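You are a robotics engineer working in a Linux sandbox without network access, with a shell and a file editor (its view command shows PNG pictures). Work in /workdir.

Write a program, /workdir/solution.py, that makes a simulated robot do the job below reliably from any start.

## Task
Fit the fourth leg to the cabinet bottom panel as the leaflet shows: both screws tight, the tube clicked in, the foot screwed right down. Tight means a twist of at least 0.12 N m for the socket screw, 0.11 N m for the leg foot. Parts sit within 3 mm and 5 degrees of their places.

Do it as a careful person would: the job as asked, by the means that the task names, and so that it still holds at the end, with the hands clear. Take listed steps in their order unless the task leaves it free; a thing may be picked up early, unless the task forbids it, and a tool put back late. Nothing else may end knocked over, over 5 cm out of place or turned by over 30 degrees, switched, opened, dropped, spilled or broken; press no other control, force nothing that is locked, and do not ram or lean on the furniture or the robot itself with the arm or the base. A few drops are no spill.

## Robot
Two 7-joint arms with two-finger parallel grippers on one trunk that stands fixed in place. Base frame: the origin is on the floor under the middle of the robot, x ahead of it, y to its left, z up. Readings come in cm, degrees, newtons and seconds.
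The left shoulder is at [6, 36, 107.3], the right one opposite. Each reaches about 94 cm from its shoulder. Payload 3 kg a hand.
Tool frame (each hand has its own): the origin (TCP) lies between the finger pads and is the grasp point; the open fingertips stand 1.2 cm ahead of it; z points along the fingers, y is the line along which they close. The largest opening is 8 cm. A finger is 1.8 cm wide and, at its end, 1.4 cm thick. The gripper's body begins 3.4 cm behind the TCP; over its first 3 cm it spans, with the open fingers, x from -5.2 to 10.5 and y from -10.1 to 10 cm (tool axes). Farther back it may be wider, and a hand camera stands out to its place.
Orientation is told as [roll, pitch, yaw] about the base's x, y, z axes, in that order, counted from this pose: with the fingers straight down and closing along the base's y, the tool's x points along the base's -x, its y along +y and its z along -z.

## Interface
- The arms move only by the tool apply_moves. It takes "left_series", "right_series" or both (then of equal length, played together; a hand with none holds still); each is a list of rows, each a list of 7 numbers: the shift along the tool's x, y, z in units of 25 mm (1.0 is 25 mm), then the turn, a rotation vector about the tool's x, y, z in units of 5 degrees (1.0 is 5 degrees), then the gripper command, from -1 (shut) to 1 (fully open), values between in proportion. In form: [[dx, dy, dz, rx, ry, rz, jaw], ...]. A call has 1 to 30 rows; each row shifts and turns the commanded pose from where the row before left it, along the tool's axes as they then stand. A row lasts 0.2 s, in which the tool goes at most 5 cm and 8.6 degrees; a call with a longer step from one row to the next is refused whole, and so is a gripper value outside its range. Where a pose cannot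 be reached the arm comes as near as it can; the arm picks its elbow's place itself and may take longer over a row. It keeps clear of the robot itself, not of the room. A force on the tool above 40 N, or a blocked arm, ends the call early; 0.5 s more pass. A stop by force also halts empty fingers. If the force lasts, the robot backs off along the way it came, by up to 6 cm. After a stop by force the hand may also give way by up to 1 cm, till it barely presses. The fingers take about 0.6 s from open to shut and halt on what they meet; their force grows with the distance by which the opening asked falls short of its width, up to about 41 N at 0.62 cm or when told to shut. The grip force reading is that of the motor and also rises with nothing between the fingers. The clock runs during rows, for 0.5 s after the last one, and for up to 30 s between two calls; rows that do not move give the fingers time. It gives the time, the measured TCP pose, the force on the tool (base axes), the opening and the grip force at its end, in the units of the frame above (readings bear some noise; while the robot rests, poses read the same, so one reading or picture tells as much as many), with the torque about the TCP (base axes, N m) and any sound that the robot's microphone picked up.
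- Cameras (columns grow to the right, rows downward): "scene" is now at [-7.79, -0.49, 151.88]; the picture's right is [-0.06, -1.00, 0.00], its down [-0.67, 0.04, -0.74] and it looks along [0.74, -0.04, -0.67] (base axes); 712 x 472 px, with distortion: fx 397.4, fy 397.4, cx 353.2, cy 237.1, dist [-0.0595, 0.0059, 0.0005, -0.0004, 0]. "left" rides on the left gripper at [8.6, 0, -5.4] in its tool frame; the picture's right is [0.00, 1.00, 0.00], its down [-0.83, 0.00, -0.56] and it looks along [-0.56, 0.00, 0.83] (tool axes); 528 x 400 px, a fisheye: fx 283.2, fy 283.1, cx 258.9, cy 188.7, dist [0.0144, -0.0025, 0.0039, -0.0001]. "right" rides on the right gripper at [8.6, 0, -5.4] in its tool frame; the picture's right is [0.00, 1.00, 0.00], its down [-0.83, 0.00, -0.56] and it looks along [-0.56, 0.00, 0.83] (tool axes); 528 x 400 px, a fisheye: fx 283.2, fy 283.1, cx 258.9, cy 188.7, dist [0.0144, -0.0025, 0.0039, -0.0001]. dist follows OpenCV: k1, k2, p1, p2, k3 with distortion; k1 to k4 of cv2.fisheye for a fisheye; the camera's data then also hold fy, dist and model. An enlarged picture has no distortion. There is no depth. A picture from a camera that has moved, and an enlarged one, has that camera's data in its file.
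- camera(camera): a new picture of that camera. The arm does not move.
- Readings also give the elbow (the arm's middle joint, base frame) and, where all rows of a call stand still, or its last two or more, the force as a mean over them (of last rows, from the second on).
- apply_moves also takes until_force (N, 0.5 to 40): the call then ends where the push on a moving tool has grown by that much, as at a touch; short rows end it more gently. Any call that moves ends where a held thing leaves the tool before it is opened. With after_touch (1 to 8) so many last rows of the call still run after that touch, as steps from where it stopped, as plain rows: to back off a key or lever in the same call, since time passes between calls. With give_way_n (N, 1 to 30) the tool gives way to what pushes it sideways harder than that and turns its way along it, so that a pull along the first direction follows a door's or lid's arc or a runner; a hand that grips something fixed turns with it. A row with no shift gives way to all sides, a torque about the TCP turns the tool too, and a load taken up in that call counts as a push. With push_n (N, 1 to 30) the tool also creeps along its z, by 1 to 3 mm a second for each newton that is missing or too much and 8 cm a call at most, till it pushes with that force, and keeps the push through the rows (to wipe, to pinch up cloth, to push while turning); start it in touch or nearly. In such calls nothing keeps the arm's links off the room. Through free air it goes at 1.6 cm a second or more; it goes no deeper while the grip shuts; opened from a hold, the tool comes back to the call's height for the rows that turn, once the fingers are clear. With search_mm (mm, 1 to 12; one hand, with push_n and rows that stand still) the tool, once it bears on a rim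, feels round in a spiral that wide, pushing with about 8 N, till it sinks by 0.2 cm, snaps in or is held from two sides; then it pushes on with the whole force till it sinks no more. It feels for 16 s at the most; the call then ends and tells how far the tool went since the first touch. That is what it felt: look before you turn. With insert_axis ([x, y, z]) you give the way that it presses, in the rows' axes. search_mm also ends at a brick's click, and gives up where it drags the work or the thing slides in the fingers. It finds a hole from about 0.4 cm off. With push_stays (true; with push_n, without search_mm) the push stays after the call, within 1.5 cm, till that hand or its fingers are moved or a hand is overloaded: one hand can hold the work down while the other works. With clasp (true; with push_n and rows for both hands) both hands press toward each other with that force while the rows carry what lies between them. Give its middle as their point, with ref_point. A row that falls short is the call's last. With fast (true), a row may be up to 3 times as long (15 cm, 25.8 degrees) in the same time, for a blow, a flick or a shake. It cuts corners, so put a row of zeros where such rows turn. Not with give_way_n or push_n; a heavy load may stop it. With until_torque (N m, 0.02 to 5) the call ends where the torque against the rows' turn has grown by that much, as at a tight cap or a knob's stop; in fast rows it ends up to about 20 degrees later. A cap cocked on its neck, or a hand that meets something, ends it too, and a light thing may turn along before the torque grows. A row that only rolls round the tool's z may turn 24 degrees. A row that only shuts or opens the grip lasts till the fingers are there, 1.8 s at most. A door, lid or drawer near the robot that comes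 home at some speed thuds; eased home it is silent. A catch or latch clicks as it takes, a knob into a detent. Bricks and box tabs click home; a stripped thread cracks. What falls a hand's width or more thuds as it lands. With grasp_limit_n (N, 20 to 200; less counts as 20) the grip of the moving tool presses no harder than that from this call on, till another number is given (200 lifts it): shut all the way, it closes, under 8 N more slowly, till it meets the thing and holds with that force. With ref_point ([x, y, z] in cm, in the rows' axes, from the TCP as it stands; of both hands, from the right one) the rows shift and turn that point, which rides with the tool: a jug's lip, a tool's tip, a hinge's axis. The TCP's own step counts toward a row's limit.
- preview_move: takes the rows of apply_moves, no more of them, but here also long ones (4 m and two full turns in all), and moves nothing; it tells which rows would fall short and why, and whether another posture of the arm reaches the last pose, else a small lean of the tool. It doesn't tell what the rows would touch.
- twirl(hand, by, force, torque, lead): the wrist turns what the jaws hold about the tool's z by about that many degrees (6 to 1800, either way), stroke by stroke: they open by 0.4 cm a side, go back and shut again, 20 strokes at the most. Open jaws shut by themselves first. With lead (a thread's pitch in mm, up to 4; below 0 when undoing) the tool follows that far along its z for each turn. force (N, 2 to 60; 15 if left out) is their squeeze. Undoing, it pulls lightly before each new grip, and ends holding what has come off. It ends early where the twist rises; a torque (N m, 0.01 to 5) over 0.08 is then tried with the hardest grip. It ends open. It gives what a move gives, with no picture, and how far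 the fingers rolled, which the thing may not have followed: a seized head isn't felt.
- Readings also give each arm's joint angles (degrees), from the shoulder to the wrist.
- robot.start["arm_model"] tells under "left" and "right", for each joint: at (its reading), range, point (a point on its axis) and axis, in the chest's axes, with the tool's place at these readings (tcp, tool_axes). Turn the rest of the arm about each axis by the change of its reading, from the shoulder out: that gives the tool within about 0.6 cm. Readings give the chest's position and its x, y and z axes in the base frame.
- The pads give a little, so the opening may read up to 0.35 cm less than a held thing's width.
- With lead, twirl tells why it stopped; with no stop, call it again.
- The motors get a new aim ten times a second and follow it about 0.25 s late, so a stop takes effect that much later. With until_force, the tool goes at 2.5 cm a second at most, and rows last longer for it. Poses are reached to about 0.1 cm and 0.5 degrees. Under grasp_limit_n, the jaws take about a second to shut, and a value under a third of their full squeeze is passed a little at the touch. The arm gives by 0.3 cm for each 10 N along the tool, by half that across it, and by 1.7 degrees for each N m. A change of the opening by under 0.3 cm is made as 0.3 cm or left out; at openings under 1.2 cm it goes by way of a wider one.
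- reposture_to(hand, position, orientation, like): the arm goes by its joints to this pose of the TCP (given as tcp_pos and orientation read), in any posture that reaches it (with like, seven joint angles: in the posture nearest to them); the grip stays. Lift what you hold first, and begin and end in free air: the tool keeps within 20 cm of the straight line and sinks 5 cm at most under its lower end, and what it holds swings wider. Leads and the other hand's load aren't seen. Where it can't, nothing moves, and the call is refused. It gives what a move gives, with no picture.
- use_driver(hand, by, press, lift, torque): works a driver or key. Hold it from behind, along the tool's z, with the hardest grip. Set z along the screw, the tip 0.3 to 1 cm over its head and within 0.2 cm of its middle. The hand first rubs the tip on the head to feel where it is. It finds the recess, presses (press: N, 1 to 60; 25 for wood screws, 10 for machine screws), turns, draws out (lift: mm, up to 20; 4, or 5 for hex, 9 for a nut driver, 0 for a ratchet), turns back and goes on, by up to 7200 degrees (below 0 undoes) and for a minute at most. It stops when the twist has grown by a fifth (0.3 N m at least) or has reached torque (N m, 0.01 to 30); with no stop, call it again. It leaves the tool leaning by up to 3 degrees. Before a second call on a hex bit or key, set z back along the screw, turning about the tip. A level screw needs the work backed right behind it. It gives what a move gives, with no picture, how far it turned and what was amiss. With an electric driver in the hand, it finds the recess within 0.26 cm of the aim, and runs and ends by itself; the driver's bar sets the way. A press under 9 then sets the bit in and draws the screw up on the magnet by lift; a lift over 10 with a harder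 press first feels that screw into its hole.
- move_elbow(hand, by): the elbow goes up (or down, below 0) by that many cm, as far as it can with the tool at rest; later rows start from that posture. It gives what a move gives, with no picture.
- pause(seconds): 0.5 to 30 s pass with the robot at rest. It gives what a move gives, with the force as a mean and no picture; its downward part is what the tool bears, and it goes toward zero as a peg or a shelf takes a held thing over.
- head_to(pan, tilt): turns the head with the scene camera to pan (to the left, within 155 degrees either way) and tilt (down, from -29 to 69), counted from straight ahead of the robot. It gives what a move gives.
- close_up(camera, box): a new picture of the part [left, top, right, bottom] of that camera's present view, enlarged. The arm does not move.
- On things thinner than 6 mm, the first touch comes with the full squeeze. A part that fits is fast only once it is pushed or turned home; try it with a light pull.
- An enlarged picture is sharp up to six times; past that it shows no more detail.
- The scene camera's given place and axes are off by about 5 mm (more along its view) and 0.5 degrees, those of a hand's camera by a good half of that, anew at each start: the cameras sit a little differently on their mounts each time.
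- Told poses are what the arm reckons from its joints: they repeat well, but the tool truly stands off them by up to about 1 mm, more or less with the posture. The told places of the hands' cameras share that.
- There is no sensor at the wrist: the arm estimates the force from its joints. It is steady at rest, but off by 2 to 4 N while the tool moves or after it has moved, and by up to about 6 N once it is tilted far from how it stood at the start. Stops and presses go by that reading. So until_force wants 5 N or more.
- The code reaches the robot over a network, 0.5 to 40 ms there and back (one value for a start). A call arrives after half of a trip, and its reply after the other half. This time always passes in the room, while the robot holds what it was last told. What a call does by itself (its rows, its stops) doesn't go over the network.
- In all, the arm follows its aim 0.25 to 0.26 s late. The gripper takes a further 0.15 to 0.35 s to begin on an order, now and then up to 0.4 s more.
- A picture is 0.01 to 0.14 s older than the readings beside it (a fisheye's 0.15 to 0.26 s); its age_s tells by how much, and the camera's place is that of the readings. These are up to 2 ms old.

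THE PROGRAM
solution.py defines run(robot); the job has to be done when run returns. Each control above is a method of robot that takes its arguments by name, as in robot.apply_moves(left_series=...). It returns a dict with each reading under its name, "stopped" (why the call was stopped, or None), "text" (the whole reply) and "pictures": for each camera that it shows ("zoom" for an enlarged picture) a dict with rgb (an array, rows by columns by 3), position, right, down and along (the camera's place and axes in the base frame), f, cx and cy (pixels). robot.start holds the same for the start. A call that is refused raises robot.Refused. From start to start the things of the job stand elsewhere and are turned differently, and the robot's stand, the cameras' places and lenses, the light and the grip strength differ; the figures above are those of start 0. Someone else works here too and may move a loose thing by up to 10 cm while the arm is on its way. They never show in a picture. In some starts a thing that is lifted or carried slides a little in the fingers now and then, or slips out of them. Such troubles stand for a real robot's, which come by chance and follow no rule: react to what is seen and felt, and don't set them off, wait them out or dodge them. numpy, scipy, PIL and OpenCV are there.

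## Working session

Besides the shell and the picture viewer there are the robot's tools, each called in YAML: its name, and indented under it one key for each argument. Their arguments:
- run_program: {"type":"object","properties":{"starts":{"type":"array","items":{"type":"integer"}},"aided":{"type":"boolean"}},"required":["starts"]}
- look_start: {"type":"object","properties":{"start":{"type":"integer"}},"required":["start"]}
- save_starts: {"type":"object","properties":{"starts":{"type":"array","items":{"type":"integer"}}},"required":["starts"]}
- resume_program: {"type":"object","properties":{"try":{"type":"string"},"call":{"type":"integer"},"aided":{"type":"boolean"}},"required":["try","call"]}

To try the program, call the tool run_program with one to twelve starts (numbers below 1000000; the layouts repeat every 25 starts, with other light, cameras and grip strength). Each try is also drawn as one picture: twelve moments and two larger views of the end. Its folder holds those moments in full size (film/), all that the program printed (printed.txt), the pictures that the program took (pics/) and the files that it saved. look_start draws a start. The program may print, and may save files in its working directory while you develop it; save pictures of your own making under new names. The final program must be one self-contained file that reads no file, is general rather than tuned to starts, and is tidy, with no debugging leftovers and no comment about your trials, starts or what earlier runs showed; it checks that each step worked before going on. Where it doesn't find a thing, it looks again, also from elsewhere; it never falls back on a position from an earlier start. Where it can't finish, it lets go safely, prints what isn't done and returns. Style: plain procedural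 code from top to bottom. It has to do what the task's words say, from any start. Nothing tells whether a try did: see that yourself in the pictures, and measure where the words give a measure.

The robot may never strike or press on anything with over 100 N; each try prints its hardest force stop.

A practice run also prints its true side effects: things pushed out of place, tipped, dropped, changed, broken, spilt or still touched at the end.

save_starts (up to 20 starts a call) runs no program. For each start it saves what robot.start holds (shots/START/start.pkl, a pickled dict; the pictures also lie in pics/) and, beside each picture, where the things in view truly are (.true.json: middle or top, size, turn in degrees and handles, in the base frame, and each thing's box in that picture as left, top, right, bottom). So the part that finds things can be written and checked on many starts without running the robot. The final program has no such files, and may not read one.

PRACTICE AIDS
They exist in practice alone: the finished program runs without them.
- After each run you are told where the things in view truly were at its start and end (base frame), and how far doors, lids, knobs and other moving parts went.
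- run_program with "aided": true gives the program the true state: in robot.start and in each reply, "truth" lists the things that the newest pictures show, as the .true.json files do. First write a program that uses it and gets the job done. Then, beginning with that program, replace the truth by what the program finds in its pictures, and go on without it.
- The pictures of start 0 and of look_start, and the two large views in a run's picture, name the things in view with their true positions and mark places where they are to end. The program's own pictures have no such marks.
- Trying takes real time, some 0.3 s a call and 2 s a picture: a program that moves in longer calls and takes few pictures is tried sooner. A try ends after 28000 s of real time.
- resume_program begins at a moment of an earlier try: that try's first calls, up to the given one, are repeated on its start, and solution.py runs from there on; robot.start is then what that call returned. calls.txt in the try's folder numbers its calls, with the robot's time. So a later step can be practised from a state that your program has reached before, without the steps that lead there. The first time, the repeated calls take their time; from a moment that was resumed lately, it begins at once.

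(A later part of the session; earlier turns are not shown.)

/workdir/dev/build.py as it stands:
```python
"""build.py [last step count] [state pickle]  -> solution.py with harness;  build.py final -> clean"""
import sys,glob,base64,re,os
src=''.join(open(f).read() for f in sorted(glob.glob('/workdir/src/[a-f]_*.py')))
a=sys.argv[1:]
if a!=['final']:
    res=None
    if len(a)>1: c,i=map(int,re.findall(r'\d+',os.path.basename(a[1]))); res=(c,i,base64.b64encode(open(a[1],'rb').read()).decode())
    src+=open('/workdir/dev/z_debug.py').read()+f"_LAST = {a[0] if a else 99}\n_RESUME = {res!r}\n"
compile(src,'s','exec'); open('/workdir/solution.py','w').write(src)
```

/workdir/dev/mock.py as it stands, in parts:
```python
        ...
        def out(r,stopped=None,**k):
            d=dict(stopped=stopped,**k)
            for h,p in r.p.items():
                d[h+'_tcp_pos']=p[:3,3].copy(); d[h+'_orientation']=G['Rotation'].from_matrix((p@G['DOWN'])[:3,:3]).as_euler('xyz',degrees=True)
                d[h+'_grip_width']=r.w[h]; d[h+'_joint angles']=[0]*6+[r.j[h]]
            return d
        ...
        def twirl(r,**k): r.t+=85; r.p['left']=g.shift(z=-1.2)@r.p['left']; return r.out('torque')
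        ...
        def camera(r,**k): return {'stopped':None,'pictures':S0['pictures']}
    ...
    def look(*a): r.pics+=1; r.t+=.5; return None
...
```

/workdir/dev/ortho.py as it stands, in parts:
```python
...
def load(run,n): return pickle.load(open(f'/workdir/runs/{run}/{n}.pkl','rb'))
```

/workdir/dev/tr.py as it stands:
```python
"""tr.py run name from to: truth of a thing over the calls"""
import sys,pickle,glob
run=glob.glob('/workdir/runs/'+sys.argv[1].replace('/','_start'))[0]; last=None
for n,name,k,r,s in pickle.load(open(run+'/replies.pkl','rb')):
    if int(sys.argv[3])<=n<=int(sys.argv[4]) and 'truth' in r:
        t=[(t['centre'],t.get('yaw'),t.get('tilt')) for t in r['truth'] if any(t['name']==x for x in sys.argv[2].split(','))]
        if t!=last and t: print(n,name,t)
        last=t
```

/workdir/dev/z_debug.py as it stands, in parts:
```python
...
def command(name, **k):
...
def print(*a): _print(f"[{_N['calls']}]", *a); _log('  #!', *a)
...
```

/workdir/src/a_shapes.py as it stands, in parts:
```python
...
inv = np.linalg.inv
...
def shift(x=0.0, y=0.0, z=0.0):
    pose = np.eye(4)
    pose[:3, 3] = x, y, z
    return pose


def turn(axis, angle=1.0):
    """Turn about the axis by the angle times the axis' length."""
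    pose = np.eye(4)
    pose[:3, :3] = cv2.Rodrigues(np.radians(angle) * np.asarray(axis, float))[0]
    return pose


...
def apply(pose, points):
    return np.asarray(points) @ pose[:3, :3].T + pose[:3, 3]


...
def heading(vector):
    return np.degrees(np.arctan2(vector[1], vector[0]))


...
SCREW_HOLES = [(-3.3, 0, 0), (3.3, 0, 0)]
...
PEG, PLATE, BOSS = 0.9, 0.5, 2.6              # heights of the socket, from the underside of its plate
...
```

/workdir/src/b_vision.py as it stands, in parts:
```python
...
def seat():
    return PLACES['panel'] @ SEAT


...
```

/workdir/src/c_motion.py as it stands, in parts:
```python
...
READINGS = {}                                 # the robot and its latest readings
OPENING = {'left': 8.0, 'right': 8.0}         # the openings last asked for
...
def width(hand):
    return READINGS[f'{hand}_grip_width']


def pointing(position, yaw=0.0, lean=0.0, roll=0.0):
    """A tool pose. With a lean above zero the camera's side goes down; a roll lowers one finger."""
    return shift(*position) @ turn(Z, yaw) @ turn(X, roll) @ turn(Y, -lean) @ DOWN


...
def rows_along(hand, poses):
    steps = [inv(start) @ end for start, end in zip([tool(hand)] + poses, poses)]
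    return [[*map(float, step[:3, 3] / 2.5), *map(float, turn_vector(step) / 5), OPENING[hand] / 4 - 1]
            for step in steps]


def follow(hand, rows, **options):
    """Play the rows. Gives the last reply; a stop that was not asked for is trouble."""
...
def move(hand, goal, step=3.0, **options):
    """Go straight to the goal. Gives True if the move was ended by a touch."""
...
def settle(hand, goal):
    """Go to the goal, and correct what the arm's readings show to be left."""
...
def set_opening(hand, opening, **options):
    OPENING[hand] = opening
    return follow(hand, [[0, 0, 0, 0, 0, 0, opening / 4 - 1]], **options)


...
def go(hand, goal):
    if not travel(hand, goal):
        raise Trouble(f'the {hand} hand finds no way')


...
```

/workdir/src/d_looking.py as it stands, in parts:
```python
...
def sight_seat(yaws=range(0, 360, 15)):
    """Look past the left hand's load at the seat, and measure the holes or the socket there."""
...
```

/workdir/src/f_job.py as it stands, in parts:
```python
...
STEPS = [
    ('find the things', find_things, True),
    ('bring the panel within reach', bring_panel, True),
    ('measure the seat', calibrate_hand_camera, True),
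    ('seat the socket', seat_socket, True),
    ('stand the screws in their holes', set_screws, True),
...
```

View /workdir/runs/028_start111/film.png

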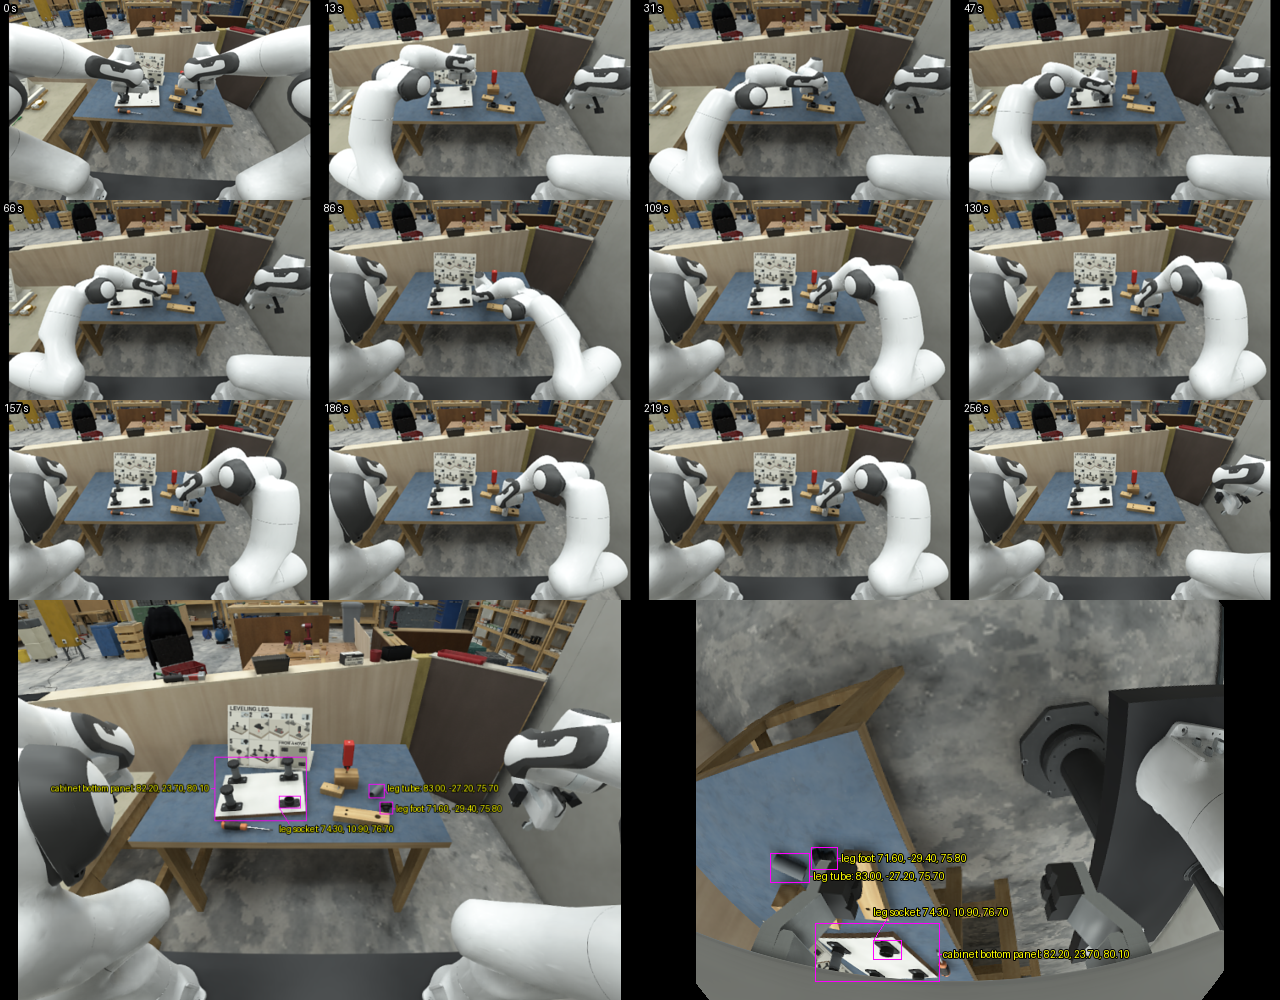

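```bash
cd /workdir; cat dev/mock.py | head -120; python3 -c "
import pickle
w=pickle.load(open('dev/worlds.pkl','rb')); print(type(w),len(w)); k=list(w)[0] if isinstance(w,dict) else 0; print(w[k])" | cut -c1-200 | head -50; nproc
```

```text
"""kinematic mock: planning only, perception replaced by the world's poses"""
import sys,pickle,time,glob,traceback,numpy as np
SRC=''.join(open(f).read() for f in sorted(glob.glob('/workdir/src/[a-f]_*.py')))
W=pickle.load(open('/workdir/dev/worlds.pkl','rb')); S0=pickle.load(open('/workdir/shots/0/start.pkl','rb'))
def trial(s,seed=0,verbose=False):
    G={}; exec(compile(SRC,'src','exec'),G); g=type('g',(),{'__getattr__':lambda s,k:G[k]})()
    rng=np.random.default_rng(s*100+seed); th,edges,d0=W[s]; off=g.shift(*-d0)
    world={n:off@p for n,p in th.items()}
    if s==15: world['tube']=g.shift(80.7,-15.9,77.75)
    if s==12: world['foot']=g.shift(*g.middle(G['SHAPES']['foot'],world['foot'])[:2],74)
    if seed>1:
        for n in rng.choice(['tube','foot','screw block','screwdriver','parts block'],2,replace=False):
            for k in range(200):
                m=g.shift(*rng.uniform(-7,7,2)); pts=g.apply(m@world[n],g.thing_skin(n))
                if pts[:,0].min()>57 and pts[:,0].max()<100 and all(g.gaps(pts,G['SHAPES'][o],world[o]).min()>1 for o in world if o!=n and (n,o)!=('parts block','socket')):
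                    world[n]=m@world[n]
                    if n=='parts block': world['socket']=m@world['socket']
                    break
    axis=world["tube"][:3,2]*(1 if s==15 or seed%2==0 else -1)
    class R:
        Refused=ValueError; start=S0; t=0; log=[]
        def __init__(r):
            G['READINGS'].update(S0); r.p={h:g.tool(h) for h in('left','right')}; r.w={'left':8,'right':8}; r.j={h:S0[h+'_joint angles'][6] for h in r.p}; r.pics=0
        def out(r,stopped=None,**k):
            d=dict(stopped=stopped,**k)
            for h,p in r.p.items():
                d[h+'_tcp_pos']=p[:3,3].copy(); d[h+'_orientation']=G['Rotation'].from_matrix((p@G['DOWN'])[:3,:3]).as_euler('xyz',degrees=True)
                d[h+'_grip_width']=r.w[h]; d[h+'_joint angles']=[0]*6+[r.j[h]]
            return d
        def play(r,h,rows):
            p=r.p[h]; j=r.j[h]; bad=None
            for w in rows:
                p=p@g.shift(*np.array(w[:3])*2.5)@g.turn(np.array(w[3:6])*5); j=g.posture(h,p,j)[1]
                if g.stretch(h,p)>71.9 or not -209<j<119: bad=(p[:3,3],g.stretch(h,p),j)
            return p,j,bad
        def preview_move(r,**k):
            h=[x for x in k][0].split('_')[0]; return {'stopped':None,**({h+' hand would fall short':1} if r.play(h,k[h+'_series'])[2] else {})}
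        def apply_moves(r,**k):
            h='left' if 'left_series' in k else 'right'; rows=k[h+'_series']; r.t+=.5+.2*len(rows)
            for w in rows: assert np.linalg.norm(w[:3])<=2 and np.linalg.norm(w[3:6])<=1.72,('row too long',w)
            p,j,bad=r.play(h,rows)
            if bad: print('  out of reach',h,bad)
            fr=[f.name for f in traceback.extract_stack()]; stop=None
            if 'search_mm' in k: p=g.shift(z=-1.15)@p
            elif 'until_force' in k and ('lower_into' in fr or 'set_down' in fr): p=g.shift(z=.5 if 'lower_into' in fr else 1)@p; stop='force'
            r.p[h],r.j[h]=p,j
            if rows[-1][6]>-1: r.w[h]=(rows[-1][6]+1)*4
            elif 'grip' in fr: r.w[h]=G['GRIPS'][[f for f,_ in traceback.walk_stack(None) if f.f_code.co_name=='grip'][0].f_locals['name']][1]
            return r.out(stop,heard='snap')
        def use_driver(r,**k): r.t+=25; r.p['left']=g.shift(z=-1.8)@r.p['left']; return r.out('the twist has grown')
        def twirl(r,**k): r.t+=85; r.p['left']=g.shift(z=-1.2)@r.p['left']; return r.out('torque')
        def head_to(r,**k): return r.out()
        def camera(r,**k): return {'stopped':None,'pictures':S0['pictures']}
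    r=R()
    def look(*a): r.pics+=1; r.t+=.5; return None
    def survey():
        for h in G['SIDE']: g.park(h)
        G['EDGES'].update(near=edges['near']-d0[0],left=edges['left']-d0[1],right=edges['right']-d0[1]); look()
        for n in g.loose(world): G['PLACES'].setdefault(n,world[n])
    def sight_holes(): look(); return None,None
    def sight_screw(h,st): look()
    def cal():
        try: cal0()
        except (TypeError,AttributeError): pass
    cal0=G['calibrate_hand_camera']; ml0=G['measure_load']
    def ml():
        try: ml0()
        except TypeError: pass
    G.update(look=look,survey=survey,sight=lambda h,n:look(),sight_holes=sight_holes,sight_screw=sight_screw,fit_socket=lambda v,e:(e,1),measure_load=ml,countersunk=lambda v,e:e[:3,2]@axis>0)
    G['take'].__defaults__=(None,G['sight'],4.0); G['STEPS'][2]=(G['STEPS'][2][0],cal)
    notes=[]; G['print']=lambda *a:notes.append(' '.join(map(str,a)))
    for fn in('take','set_down','drag_panel'):
        def wrapf(f,fn=fn):
            def h(*a,**k):
                x=f(*a,**k)
                if fn=='take' and x:
                    p=g.tool(x); notes.append(f"{x[0].upper()}:{a[0]}/{g.angle_between(p[:3,2],-g.Z):.0f}"+(f"r{np.degrees(np.arcsin(p[2,1])):.0f}" if abs(p[2,1])>.05 else ''))
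                if fn=='set_down' and verbose: notes.append(f'@{g.tool(a[0])[:2,3].round()}')
                return x
            return h
        G[fn]=wrapf(G[fn])
    t0=time.time()
    try: G['run'](r)
    except Exception: notes.append(traceback.format_exc()[-700:])
    bad=any('Trouble' in n or 'Error' in n for n in notes)
    return f"{'BAD' if bad else 'ok '} {s}/{seed} sim{r.t:.0f} pics{r.pics} cpu{time.time()-t0:.0f} "+' '.join(dict.fromkeys(notes) if bad else notes),G
def one(a): return trial(*a)[0]
if __name__=='__main__':
    from multiprocessing import Pool
    jobs=[(s,k) for k in eval(sys.argv[2]) for s in eval(sys.argv[1])]
    with Pool(2) as p:
        for o in p.imap(one,jobs):
            if len(sys.argv)<4 or o.startswith('BAD'): print(o,flush=True)
<class 'dict'> 24
({'panel': array([[ 0.15168453,  0.98842896,  0.        , 85.2020824 ],
       [-0.98842896,  0.15168453,  0.        , 23.07048389],
       [ 0.        ,  0.        ,  1.        , 74.        ],
       [ 0.        ,  0.        ,  0.        ,  1.        ]]), 'driver': array([[  0.20781205,  -0.97816877,   0.        ,  90.06105332],
       [  0.97816877,   0.20781205,   0.        , -22.12266706],
       [  0.        ,   0.        ,   1.        ,  74.6       ],
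       [  0.        ,   0.        ,   0.        ,   1.        ]]), 'tool block': array([[ 5.43370895e-03, -9.99985237e-01,  0.00000000e+00,
         9.08096583e+01],
       [ 9.99985237e-01,  5.43370895e-03,  0.00000000e+00,
        -2.21034067e+01],
       [ 0.00000000e+00,  0.00000000e+00,  1.00000000e+00,
         7.40000000e+01],
       [ 0.00000000e+00,  0.00000000e+00,  0.00000000e+00,
         1.00000000e+00]]), 'parts block': array([[-7.43827326e-03,  9.99972336e-01,  0.00000000e+00,
         6.54910514e+01],
       [-9.99972336e-01, -7.43827326e-03,  0.00000000e+00,
        -2.39320895e+01],
       [ 0.00000000e+00,  0.00000000e+00,  1.00000000e+00,
         7.40000000e+01],
       [ 0.00000000e+00,  0.00000000e+00,  0.00000000e+00,
         1.00000000e+00]]), 'screw block': array([[ -0.52903228,  -0.8486017 ,   0.        ,  75.4612864 ],
       [  0.8486017 ,  -0.52903228,   0.        , -16.25008591],
       [  0.        ,   0.        ,   1.        ,  74.        ],
       [  0.        ,   0.        ,   0.        ,   1.        ]]), 'socket': array([[ 2.73677773e-02, -9.99625432e-01,  0.00000000e+00,
         6.57757732e+01],
       [ 9.99625432e-01,  2.73677773e-02,  0.00000000e+00,
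        -1.76075575e+01],
       [ 0.00000000e+00,  0.00000000e+00,  1.00000000e+00,
         7.70000000e+01],
       [ 0.00000000e+00,  0.00000000e+00,  0.00000000e+00,
         1.00000000e+00]]), 'screwdriver': array([[-1.15640248e-18, -9.99821653e-01, -1.88854857e-02,
         6.36792511e+01],
       [ 6.12214194e-17, -1.88854857e-02,  9.99821653e-01,
         1.81079398e+01],
       [-1.00000000e+00,  0.00000000e+00,  6.12323400e-17,
         7.55000000e+01],
       [ 0.00000000e+00,  0.00000000e+00,  0.00000000e+00,
         1.00000000e+00]]), 'foot': array([[  0.25554656,  -0.85952535,   0.44261962,  63.49125348],
       [  0.42976267,   0.51109312,   0.74437079, -39.39738408],
       [ -0.8660254 ,   0.        ,   0.5       ,  74.85      ],
       [  0.        ,   0.        ,   0.        ,   1.        ]]), 'tube': array([[-1.04906554e-17,  9.85214497e-01, -1.71325404e-01,
         8.98431316e+01],
       [-6.03269890e-17, -1.71325404e-01, -9.85214497e-01,
        -3.80757573e+01],
       [-1.00000000e+00,  0.00000000e+00,  6.12323400e-17,
         7.57000000e+01],
       [ 0.00000000e+00,  0.00000000e+00,  0.00000000e+00,
         1.00000000e+00]])}, {'near': np.float64(56.06584367621264), 'right': np.float64(-59.31859544053511), 'left': np.float64(63.735952907936365)}, array([0.8020824 , 2.27048389]))
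2
```

```bash
cd /workdir; cat > dev/p1.py <<'E'
s=open('/workdir/dev/mock.py').read()
s=s.replace("d[h+'_grip_width']=r.w[h];","d[h+'_grip_width']=r.w[h]; d[h+'_moment']=[0,0,.3*(r.w[h]<5.5)]; d[h+'_force']=[0,0,0];")
s=s.replace("            elif 'grip' in fr:","            elif 'twist_foot' in fr: r.w[h]=5.05\n            elif 'grip' in fr:")
s=s.replace("def twirl(r,**k): r.t+=85; r.p['left']=g.shift(z=-1.2)@r.p['left']; return r.out('torque')","def twirl(r,**k): r.t+=k['by']/16; r.p['left']=g.shift(z=-k['by']/1200)@r.p['left']; return r.out(**{'fingers rolled':k['by']})\n        def reposture_to(r,**k): return r.out()")
s=s.replace("def look(*a): r.pics+=1; r.t+=.5; return None","def look(*a): r.pics+=1; r.t+=.5; return None")
i=s.index("    cal0=G['calibrate_hand_camera']"); j=s.index("    notes=[]")
s=s[:i]+'''    cal0=G['calibrate_hand_camera']; ml0=G['measure_load']
    def ml():
        try: ml0()
        except TypeError: pass
    G.update(look=look,survey=survey,sight=lambda h,n:look(),sight_holes=sight_holes,sight_screw=sight_screw,fit_socket=lambda v,e:(e,1),measure_load=ml,
             fit_tube_end=lambda v,e,rings:float((e[:3,2]@axis>0)==(len(rings)==3)))
    G['take'].__defaults__=(None,G['sight'],4.0); G['STEPS'][2]=(G['STEPS'][2][0],cal,True)
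'''+s[j:]
s=s.replace("if abs(p[2,1])>.05 else ''))","if abs(p[2,1])>.05 else '')+('(x%.0f,z%.1f)'%tuple(np.linalg.inv(G['HELD'][x][1])[[0,2],3]) if a[0].endswith('block') else ''))")
open('/workdir/dev/mock.py','w').write(s)
E
python3 dev/p1.py; time python3 dev/mock.py "sorted(W)" "[0]" 2>&1 | cut -c1-330
```

```text
ok  0/0 sim461 pics35 cpu9 L:panel/0 L:socket/12 R:screw block/0(x-0,z2.3) L:screw/0 L:screw/0 R:screw block/0(x-0,z2.3) R:driver/62 R:tube/18r15 R:foot/32r13 L:foot/0 L:panel/0 The leg is fitted.
ok  1/0 sim435 pics34 cpu10 L:socket/0 R:screw block/30(x-4,z2.7) L:screw/0 L:screw/0 R:screw block/30(x-4,z2.7) R:driver/62 R:tube/21r8 R:foot/0 L:foot/0 The leg is fitted.
ok  2/0 sim488 pics36 cpu30 L:screwdriver/31r7 L:panel/0 R:socket/0 L:socket/12r-6 L:screw/0 L:screw/0 R:driver/62 R:tube/21r8 R:foot/0 L:foot/0 L:panel/0 L:screwdriver/31r8 The leg is fitted.
ok  3/0 sim406 pics33 cpu9 L:socket/0 R:screw block/15(x0,z2.7) L:screw/0 L:screw/0 R:screw block/15(x0,z2.7) R:driver/62 R:tube/20 L:foot/0 The leg is fitted.
ok  4/0 sim427 pics34 cpu8 L:socket/0 R:screw block/0(x-0,z2.3) L:screw/0 L:screw/0 R:screw block/0(x-0,z2.3) R:driver/62 R:tube/20 R:foot/0 L:foot/0 The leg is fitted.
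ok  5/0 sim447 pics35 cpu21 L:socket/0 R:screw block/0(x0,z2.3) L:screw/0 L:screw/0 R:screw block/0(x0,z2.3) R:driver/62 R:tube/17r7 R:tube/12r7 R:foot/0 L:foot/0 The leg is fitted.
ok  6/0 sim393 pics33 cpu8 L:socket/0 L:screw block/15(x-4,z2.3) L:screw/0 L:screw/0 L:screw block/15(x-4,z2.3) R:driver/62 R:tube/21r-8 L:foot/0 The leg is fitted.
ok  7/0 sim414 pics34 cpu11 L:socket/0 L:screw block/17r7(x-4,z2.3) L:screw/0 L:screw/0 L:screw block/17r7(x-4,z2.3) R:driver/62 R:tube/20 R:foot/60 L:foot/0 The leg is fitted.
ok  8/0 sim433 pics34 cpu10 L:socket/0 R:screw block/7r-7(x0,z2.3) L:screw/0 L:screw/0 R:screw block/7r-7(x0,z2.3) R:driver/62 R:tube/20 R:foot/0 L:foot/0 The leg is fitted.
ok  9/0 sim500 pics37 cpu28 L:screwdriver/0 L:panel/0 L:socket/12 R:screw block/7r-7(x4,z3.2) L:screw/0 L:screw/0 R:screw block/7r-7(x4,z3.2) R:driver/62 R:tube/15 R:tube/20 L:foot/0 L:panel/0 L:screwdriver/0 The leg is fitted.
ok  10/0 sim411 pics34 cpu10 L:socket/0 L:screw block/15(x-4,z2.3) L:screw/0 L:screw/0 L:screw block/15(x-4,z2.3) R:driver/62 R:tube/7r7 L:foot/30 L:foot/0 The leg is fitted.
ok  11/0 sim433 pics34 cpu17 L:socket/0 R:screw block/14r-14(x-4,z2.7) L:screw/0 L:screw/0 R:screw block/14r-14(x-4,z2.7) R:driver/62 R:tube/15r-15 R:foot/15 L:foot/0 The leg is fitted.
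ok  12/0 sim426 pics34 cpu11 L:socket/0 R:screw block/7r-7(x4,z2.3) L:screw/0 L:screw/0 R:screw block/7r-7(x4,z2.3) R:driver/62 R:tube/10 R:foot/0 L:foot/0 The leg is fitted.
ok  13/0 sim429 pics34 cpu12 L:panel/0 L:socket/0 R:screw block/7r-7(x-4,z2.3) L:screw/0 L:screw/0 R:screw block/7r-7(x-4,z2.3) R:driver/62 R:tube/10 L:foot/0 L:panel/0 The leg is fitted.
ok  14/0 sim453 pics35 cpu14 L:panel/0 L:socket/0 R:screw block/14r-14(x-0,z2.7) L:screw/0 L:screw/0 R:screw block/14r-14(x-0,z2.7) R:driver/62 R:tube/12r8 R:foot/0 L:foot/0 L:panel/0 The leg is fitted.
ok  15/0 sim533 pics40 cpu28 L:screwdriver/7r7 L:panel/0 L:socket/0 R:screw block/17r-7(x4,z2.7) L:screw/0 L:screw/0 R:screw block/15(x4,z2.3) R:driver/62 R:tube/0 L:tube/0 R:parts block/0(x-0,z2.3) R:foot/30 L:foot/0 R:parts block/0(x-0,z2.3) L:panel/0 L:screwdriver/7r7 The leg is fitted.
ok  16/0 sim513 pics37 cpu19 R:screwdriver/0 L:panel/0 L:socket/0 R:screw block/7r-7(x4,z2.3) L:screw/0 L:screw/0 R:screw block/7r-7(x4,z2.3) R:driver/62 R:tube/10 R:foot/0 L:foot/0 L:panel/0 R:screwdriver/0 The leg is fitted.
ok  17/0 sim438 pics34 cpu10 L:socket/24 R:screw block/0(x4,z2.3) L:screw/0 L:screw/0 R:screw block/0(x4,z2.3) R:driver/62 R:tube/15r15 R:foot/60 L:foot/0 The leg is fitted.
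ok  18/0 sim437 pics34 cpu10 L:socket/0 R:screw block/0(x-0,z2.3) L:screw/0 L:screw/0 R:screw block/0(x-0,z2.3) R:driver/62 R:tube/0 R:foot/0 L:foot/0 The leg is fitted.
ok  19/0 sim499 pics37 cpu17 L:screwdriver/0 L:panel/0 L:socket/0 R:screw block/7r-7(x4,z2.3) L:screw/0 L:screw/0 R:screw block/15(x4,z2.7) R:driver/62 R:tube/12r8 R:foot/0 L:foot/0 L:panel/0 L:screwdriver/0 The leg is fitted.
ok  20/0 sim396 pics33 cpu8 L:socket/0 L:screw/0 L:screw block/15(x-4,z2.3) L:screw/0 L:screw block/15(x-4,z2.3) R:driver/62 R:tube/20 L:foot/60 The leg is fitted.
ok  21/0 sim394 pics33 cpu12 L:socket/0 L:screw block/7r7(x-0,z2.3) L:screw/0 L:screw/0 L:screw block/7r7(x-0,z2.3) R:driver/62 R:tube/20 L:foot/60 The leg is fitted.
ok  22/0 sim428 pics34 cpu15 L:socket/0 R:screw block/31r7(x-4,z3.2) L:screw/0 L:screw/0 R:screw block/31r7(x-4,z3.2) R:driver/62 R:tube/10 R:foot/0 L:foot/0 The leg is fitted.
ok  23/0 sim433 pics34 cpu9 L:socket/12 R:screw block/0(x-4,z2.3) L:screw/0 L:screw/0 R:screw block/0(x-4,z2.3) R:driver/62 R:tube/20 R:foot/0 L:foot/0 The leg is fitted.
real	2m48.472s
user	5m33.861s
sys	0m0.327s
```

```bash
cd /workdir; python3 dev/tr.py 025/109 "cabinet bottom panel" 190 220 | cut -c1-100; cat > solution.py <<'E'
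import numpy as np
def run(robot):
    def show(tag,r):
        t={x['name']:x for x in robot.camera(camera='left')['truth']}
        print(tag,r['left_tcp_pos'],r['left_orientation'][2],'M',r['left_moment'][2],'w',r['left_grip_width'],r['left_grip_force'],r.get('heard',''),r.get('fingers rolled'),(r['stopped'] or '')[:90],
              [(t[n]['centre'][2],t[n]['yaw']) for n in ('leg foot','leg tube','leg socket') if n in t])
    show('start',robot.start)
    for f in (2,2,3,4,5,6,8,10,13,16,20):
        r=robot.twirl(hand='left',by=90,force=f,lead=0.01)
        show(f,r)
        if 'pop' in r.get('heard',''): break
E
```

```text
190 apply_moves [([70.2, 29.1, 80.1], 80.0, 0)]
206 apply_moves [([70.6, 29.0, 80.1], 80.0, 0)]
207 apply_moves [([82.5, 18.3, 80.1], 81.0, 0)]
```

resume_program:
  try: "028_start101"
  call: 355
  aided: true

```text
start 101: the program ran to its end; ended at 886 s after 23 calls; force stops 0; side effects: none; picture: runs/029_start101/film.png
truly, at the start (base frame, cm): cabinet bottom panel middle [80.4, 17.1, 80.1], turned -91.0 degrees; leg socket middle [66.2, -14.6, 77.8], turned -95.0 degrees; socket screw middle [78.2, -15.9, 77.2], turned 65.0 degrees; socket screw middle [76.2, -20.5, 77.2], turned 65.0 degrees; leg tube middle [90.0, -36.8, 75.7], turned 115.0 degrees; leg foot middle [75.0, -36.9, 76.0], turned -101.0 degrees; leg parts block middle [65.7, -20.5, 75.5], turned -95.0 degrees; screw block middle [77.2, -18.2, 75.5], turned -115.0 degrees; cross screwdriver middle [59.3, 25.7, 75.5], turned -85.0 degrees; electric cross screwdriver middle [89.4, -19.0, 89.9], turned -90.0 degrees; way bar (green end pushed in: it drives in; red: o middle [88.9, -19.0, 84.8], slid to 0.5 (shut -0.5, open 0.5);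 electric cross screwdriver shaft middle [89.5, -19.0, 79.5], turned to 0.0 degrees (shut 0.0, open 360.0); tool block middle [89.5, -19.0, 77.5], turned -90.0 degrees
truly, at the end (base frame, cm): cabinet bottom panel middle [80.3, 17.1, 80.1], turned -92.0 degrees; leg socket middle [71.0, 5.4, 76.7], turned -92.0 degrees; socket screw middle [70.9, 2.1, 75.7], turned 13.0 degrees; socket screw middle [71.1, 8.7, 75.7], turned 148.0 degrees; leg tube middle [71.0, 5.4, 80.2], turned -77.0 degrees; leg foot middle [71.0, 5.4, 84.2], turned -166.0 degrees; screw block middle [77.0, -18.2, 75.5], turned -114.0 degrees; cross screwdriver middle [59.3, 25.7, 75.5], turned -85.0 degrees; leg parts block middle [65.7, -20.5, 75.5], turned -95.0 degrees; way bar (green end pushed in: it drives in; red: o middle [88.9, -19.0, 84.8], slid to 0.5 (shut -0.5, open 0.5); electric cross screwdriver middle [89.3, -19.0, 89.9], turned -90.0 degrees; tool block middle [89.5, -19.0, 77.5], turned -90.0 degrees; leaflet middle [109.8, 1.9, 87.3], turned -91.0 degrees
truly, parts that move: way bar (green end pushed in: it drives in; red: o slides from -5 (shut) to 5 (open) mm: 5 at the start, 5 to 5 on the way, 5 at the end; electric cross screwdriver shaft turns from 0 (shut) to 360 (open) degrees: 0 at the start, -4302.5 to 0 on the way, -4302.5 at the end
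start [71.04, 5.37, 86.23] 148.0 M 0.11 w 6.49 0.0  585.0  [(84.2, -113.0), (80.2, -77.0), (76.7, -92.0)]
2 [71.09, 5.39, 86.33] -167.6 M -0.07 w 6.51 0.0  77.0 it turns too hard, or the strokes slip, at about 0.84 N m [(84.2, -166.0), (80.2, -77.0), (76.7, -92.0)]
2 [71.11, 5.39, 86.38] -155.1 M 0.11 w 6.48 0.0  30.0 it turns too hard, or the strokes slip, at about 0.76 N m [(84.2, -165.0), (80.2, -77.0), (76.7, -92.0)]
3 [71.04, 5.37, 86.36] -153.0 M 0.06 w 6.49 0.1  36.0 it turns too hard, or the strokes slip, at about 0.86 N m [(84.2, -166.0), (80.2, -77.0), (76.7, -92.0)]
4 [70.98, 5.33, 86.4] -150.4 M 0.06 w 6.49 0.1  29.0 it turns too hard, or the strokes slip, at about 0.80 N m [(84.2, -166.0), (80.2, -77.0), (76.7, -92.0)]
5 [71.06, 5.37, 86.42] -157.6 M 0.06 w 6.47 0.0  30.0 it turns too hard, or the strokes slip, at about 0.80 N m [(84.2, -165.0), (80.2, -77.0), (76.7, -92.0)]
6 [71.11, 5.4, 86.45] -154.8 M -0.08 w 6.47 0.1  29.0 it turns too hard, or the strokes slip, at about 0.85 N m [(84.2, -166.0), (80.2, -77.0), (76.7, -92.0)]
8 [71.12, 5.42, 86.46] -149.4 M 0.03 w 6.45 0.0  24.0 it turns too hard, or the strokes slip, at about 1.10 N m [(84.2, -165.0), (80.2, -77.0), (76.7, -92.0)]
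10 [71.13, 5.4, 86.49] -176.0 M 0.13 w 6.54 0.1  29.0 it turns too hard, or the strokes slip, at about 1.03 N m [(84.2, -166.0), (80.2, -77.0), (76.7, -92.0)]
13 [71.08, 5.4, 86.51] -152.7 M -0.12 w 6.45 0.0  34.0 it turns too hard, or the strokes slip, at about 0.99 N m [(84.2, -165.0), (80.2, -77.0), (76.7, -92.0)]
16 [70.97, 5.37, 86.53] -150.6 M -0.05 w 6.45 0.1  29.0 it turns too hard, or the strokes slip, at about 1.18 N m [(84.2, -166.0), (80.2, -77.0), (76.7, -92.0)]
20 [71.0, 5.38, 86.54] -172.0 M -0.02 w 6.54 0.0  23.0 it turns too hard, or the strokes slip, at about 0.96 N m [(84.2, -166.0), (80.2, -77.0), (76.7, -92.0)]
```

```bash
cd /workdir; ls runs/028_start101/*.pkl | tr '\n' ' '; f=$(ls runs/028_start101/state_*_8.pkl); python3 dev/build.py 9 $f; cat >> solution.py <<'E'
def _exp():
    def show(tag):
        t=[x for x in command('camera',camera='left')['truth'] if x['name']=='socket screw']
        print(tag,READINGS['left_tcp_pos'],width('left'),READINGS['left_moment'][2],[(x['centre'],x['yaw']) for x in t])
    OPENING['left']=2.2
    sight_seat()
    for hole in SCREW_HOLES:
        p=apply(seat(),np.add(hole,(0,0,PLATE+1.28)))
        yaw=min([heading(seat()[:3,0])+k*180 for k in (-2,-1,0,1)],key=lambda y:abs(y+90))
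        pose=pointing(p,yaw)
        go('left',shift(z=4)@pose); settle('left',shift(z=.5)@pose); move('left',pose,step=.2,until_force=8)
        show('at')
        for i in range(3):
            move('left',pose@turn(Z,-8)); set_opening('left',0)
            show('shut')
            follow('left',rows_along('left',[pose@turn(Z,a) for a in np.linspace(-7,10,18)]+[pose@turn(Z,10)]*2))
            show('turned'); set_opening('left',2.2); show('open')
        move('left',shift(z=5)@pose)
STEPS[8]=(STEPS[8][0],_exp,True)
E
echo $f
```

```text
runs/028_start101/replies.pkl runs/028_start101/state_11_1.pkl runs/028_start101/state_11_2.pkl runs/028_start101/state_137_5.pkl runs/028_start101/state_154_6.pkl runs/028_start101/state_212_7.pkl runs/028_start101/state_242_8.pkl runs/028_start101/state_27_3.pkl runs/028_start101/state_2_0.pkl runs/028_start101/state_308_9.pkl runs/028_start101/state_352_10.pkl runs/028_start101/state_379_11.pkl runs/028_start101/state_379_12.pkl runs/028_start101/state_379_13.pkl runs/028_start101/state_54_4.pkl runs/028_start101/state_242_8.pkl
```

resume_program:
  try: "028_start101"
  call: 242
  aided: true

```text
start 101: the program ran to its end; ended at 400 s after 62 calls; force stops 0; side effects: none; picture: runs/030_start101/film.png
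truly, at the start (base frame, cm): cabinet bottom panel middle [80.4, 17.1, 80.1], turned -91.0 degrees; leg socket middle [66.2, -14.6, 77.8], turned -95.0 degrees; socket screw middle [78.2, -15.9, 77.2], turned 65.0 degrees; socket screw middle [76.2, -20.5, 77.2], turned 65.0 degrees; leg tube middle [90.0, -36.8, 75.7], turned 115.0 degrees; leg foot middle [75.0, -36.9, 76.0], turned -101.0 degrees; leg parts block middle [65.7, -20.5, 75.5], turned -95.0 degrees; screw block middle [77.2, -18.2, 75.5], turned -115.0 degrees; cross screwdriver middle [59.3, 25.7, 75.5], turned -85.0 degrees; electric cross screwdriver middle [89.4, -19.0, 89.9], turned -90.0 degrees; way bar (green end pushed in: it drives in; red: o middle [88.9, -19.0, 84.8], slid to 0.5 (shut -0.5, open 0.5); electric cross screwdriver shaft middle [89.5, -19.0, 79.5], turned to 0.0 degrees (shut 0.0, open 360.0); tool block middle [89.5, -19.0, 77.5], turned -90.0 degrees
truly, at the end (base frame, cm): cabinet bottom panel middle [80.3, 17.2, 80.1], turned -92.0 degrees; leg socket middle [71.0, 5.5, 76.7], turned -92.0 degrees; socket screw middle [70.9, 2.2, 75.7], turned 12.0 degrees; socket screw middle [71.1, 8.7, 75.7], turned 148.0 degrees; leg tube middle [90.0, -36.8, 75.7], turned 115.0 degrees; leg foot middle [75.0, -36.9, 76.0], turned -101.0 degrees; cross screwdriver middle [59.3, 25.7, 75.5], turned -85.0 degrees
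truly, parts that move: way bar (green end pushed in: it drives in; red: o slides from -5 (shut) to 5 (open) mm: 5 at the start, 5 to 5 on the way, 5 at the end; electric cross screwdriver shaft turns from 0 (shut) to 360 (open) degrees: 0 at the start, -4302.5 to 0 on the way, -4302.5 at the end
[251] at [71.12, 8.73, 77.65] 2.22 0.12 [([71.0, 2.1, 75.7], 12.0), ([71.1, 8.7, 75.7], 148.0)]
[254] shut [71.13, 8.7, 77.69] 0.91 0.07 [([71.0, 2.1, 75.7], 12.0), ([71.1, 8.7, 75.7], 148.0)]
[256] turned [71.13, 8.72, 77.7] 0.89 -0.01 [([71.0, 2.1, 75.7], 12.0), ([71.1, 8.7, 75.7], 148.0)]
[258] open [71.12, 8.72, 77.69] 2.19 -0.14 [([71.0, 2.1, 75.7], 12.0), ([71.1, 8.7, 75.7], 148.0)]
[261] shut [71.13, 8.74, 77.68] 0.91 0.02 [([71.0, 2.1, 75.7], 12.0), ([71.1, 8.7, 75.7], 148.0)]
[263] turned [71.12, 8.7, 77.7] 0.89 0.11 [([71.0, 2.1, 75.7], 12.0), ([71.1, 8.7, 75.7], 148.0)]
[265] open [71.12, 8.7, 77.7] 2.19 0.0 [([71.0, 2.1, 75.7], 12.0), ([71.1, 8.7, 75.7], 148.0)]
[268] shut [71.11, 8.75, 77.67] 0.91 0.0 [([71.0, 2.1, 75.7], 12.0), ([71.1, 8.7, 75.7], 148.0)]
[270] turned [71.12, 8.72, 77.7] 0.89 0.11 [([71.0, 2.1, 75.7], 12.0), ([71.1, 8.7, 75.7], 148.0)]
[272] open [71.11, 8.72, 77.69] 2.19 -0.05 [([71.0, 2.1, 75.7], 12.0), ([71.1, 8.7, 75.7], 148.0)]
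[280] at [70.88, 2.08, 77.67] 2.19 0.03 [([71.0, 2.1, 75.7], 12.0), ([71.1, 8.7, 75.7], 148.0)]
[283] shut [70.92, 2.21, 77.69] 0.91 0.19 [([70.9, 2.1, 75.7], 12.0), ([71.1, 8.7, 75.7], 148.0)]
[285] turned [70.9, 2.08, 77.7] 0.88 0.13 [([70.9, 2.1, 75.7], 12.0), ([71.1, 8.7, 75.7], 148.0)]
[287] open [70.9, 2.09, 77.69] 2.18 0.09 [([70.9, 2.1, 75.7], 12.0), ([71.1, 8.7, 75.7], 148.0)]
[290] shut [70.9, 2.09, 77.74] 0.91 -0.11 [([70.9, 2.2, 75.7], 12.0), ([71.1, 8.7, 75.7], 148.0)]
[292] turned [70.89, 2.12, 77.72] 0.89 0.12 [([70.9, 2.2, 75.7], 12.0), ([71.1, 8.7, 75.7], 148.0)]
[294] open [70.85, 2.15, 77.6] 2.2 0.05 [([70.9, 2.2, 75.7], 12.0), ([71.1, 8.7, 75.7], 148.0)]
[297] shut [70.92, 2.15, 77.76] 0.91 0.14 [([70.9, 2.2, 75.7], 12.0), ([71.1, 8.7, 75.7], 148.0)]
[299] turned [70.93, 2.08, 77.73] 0.89 0.08 [([70.9, 2.2, 75.7], 12.0), ([71.1, 8.7, 75.7], 148.0)]
[301] open [70.9, 2.08, 77.61] 2.19 0.07 [([70.9, 2.2, 75.7], 12.0), ([71.1, 8.7, 75.7], 148.0)]
[304] The leg is fitted.
```

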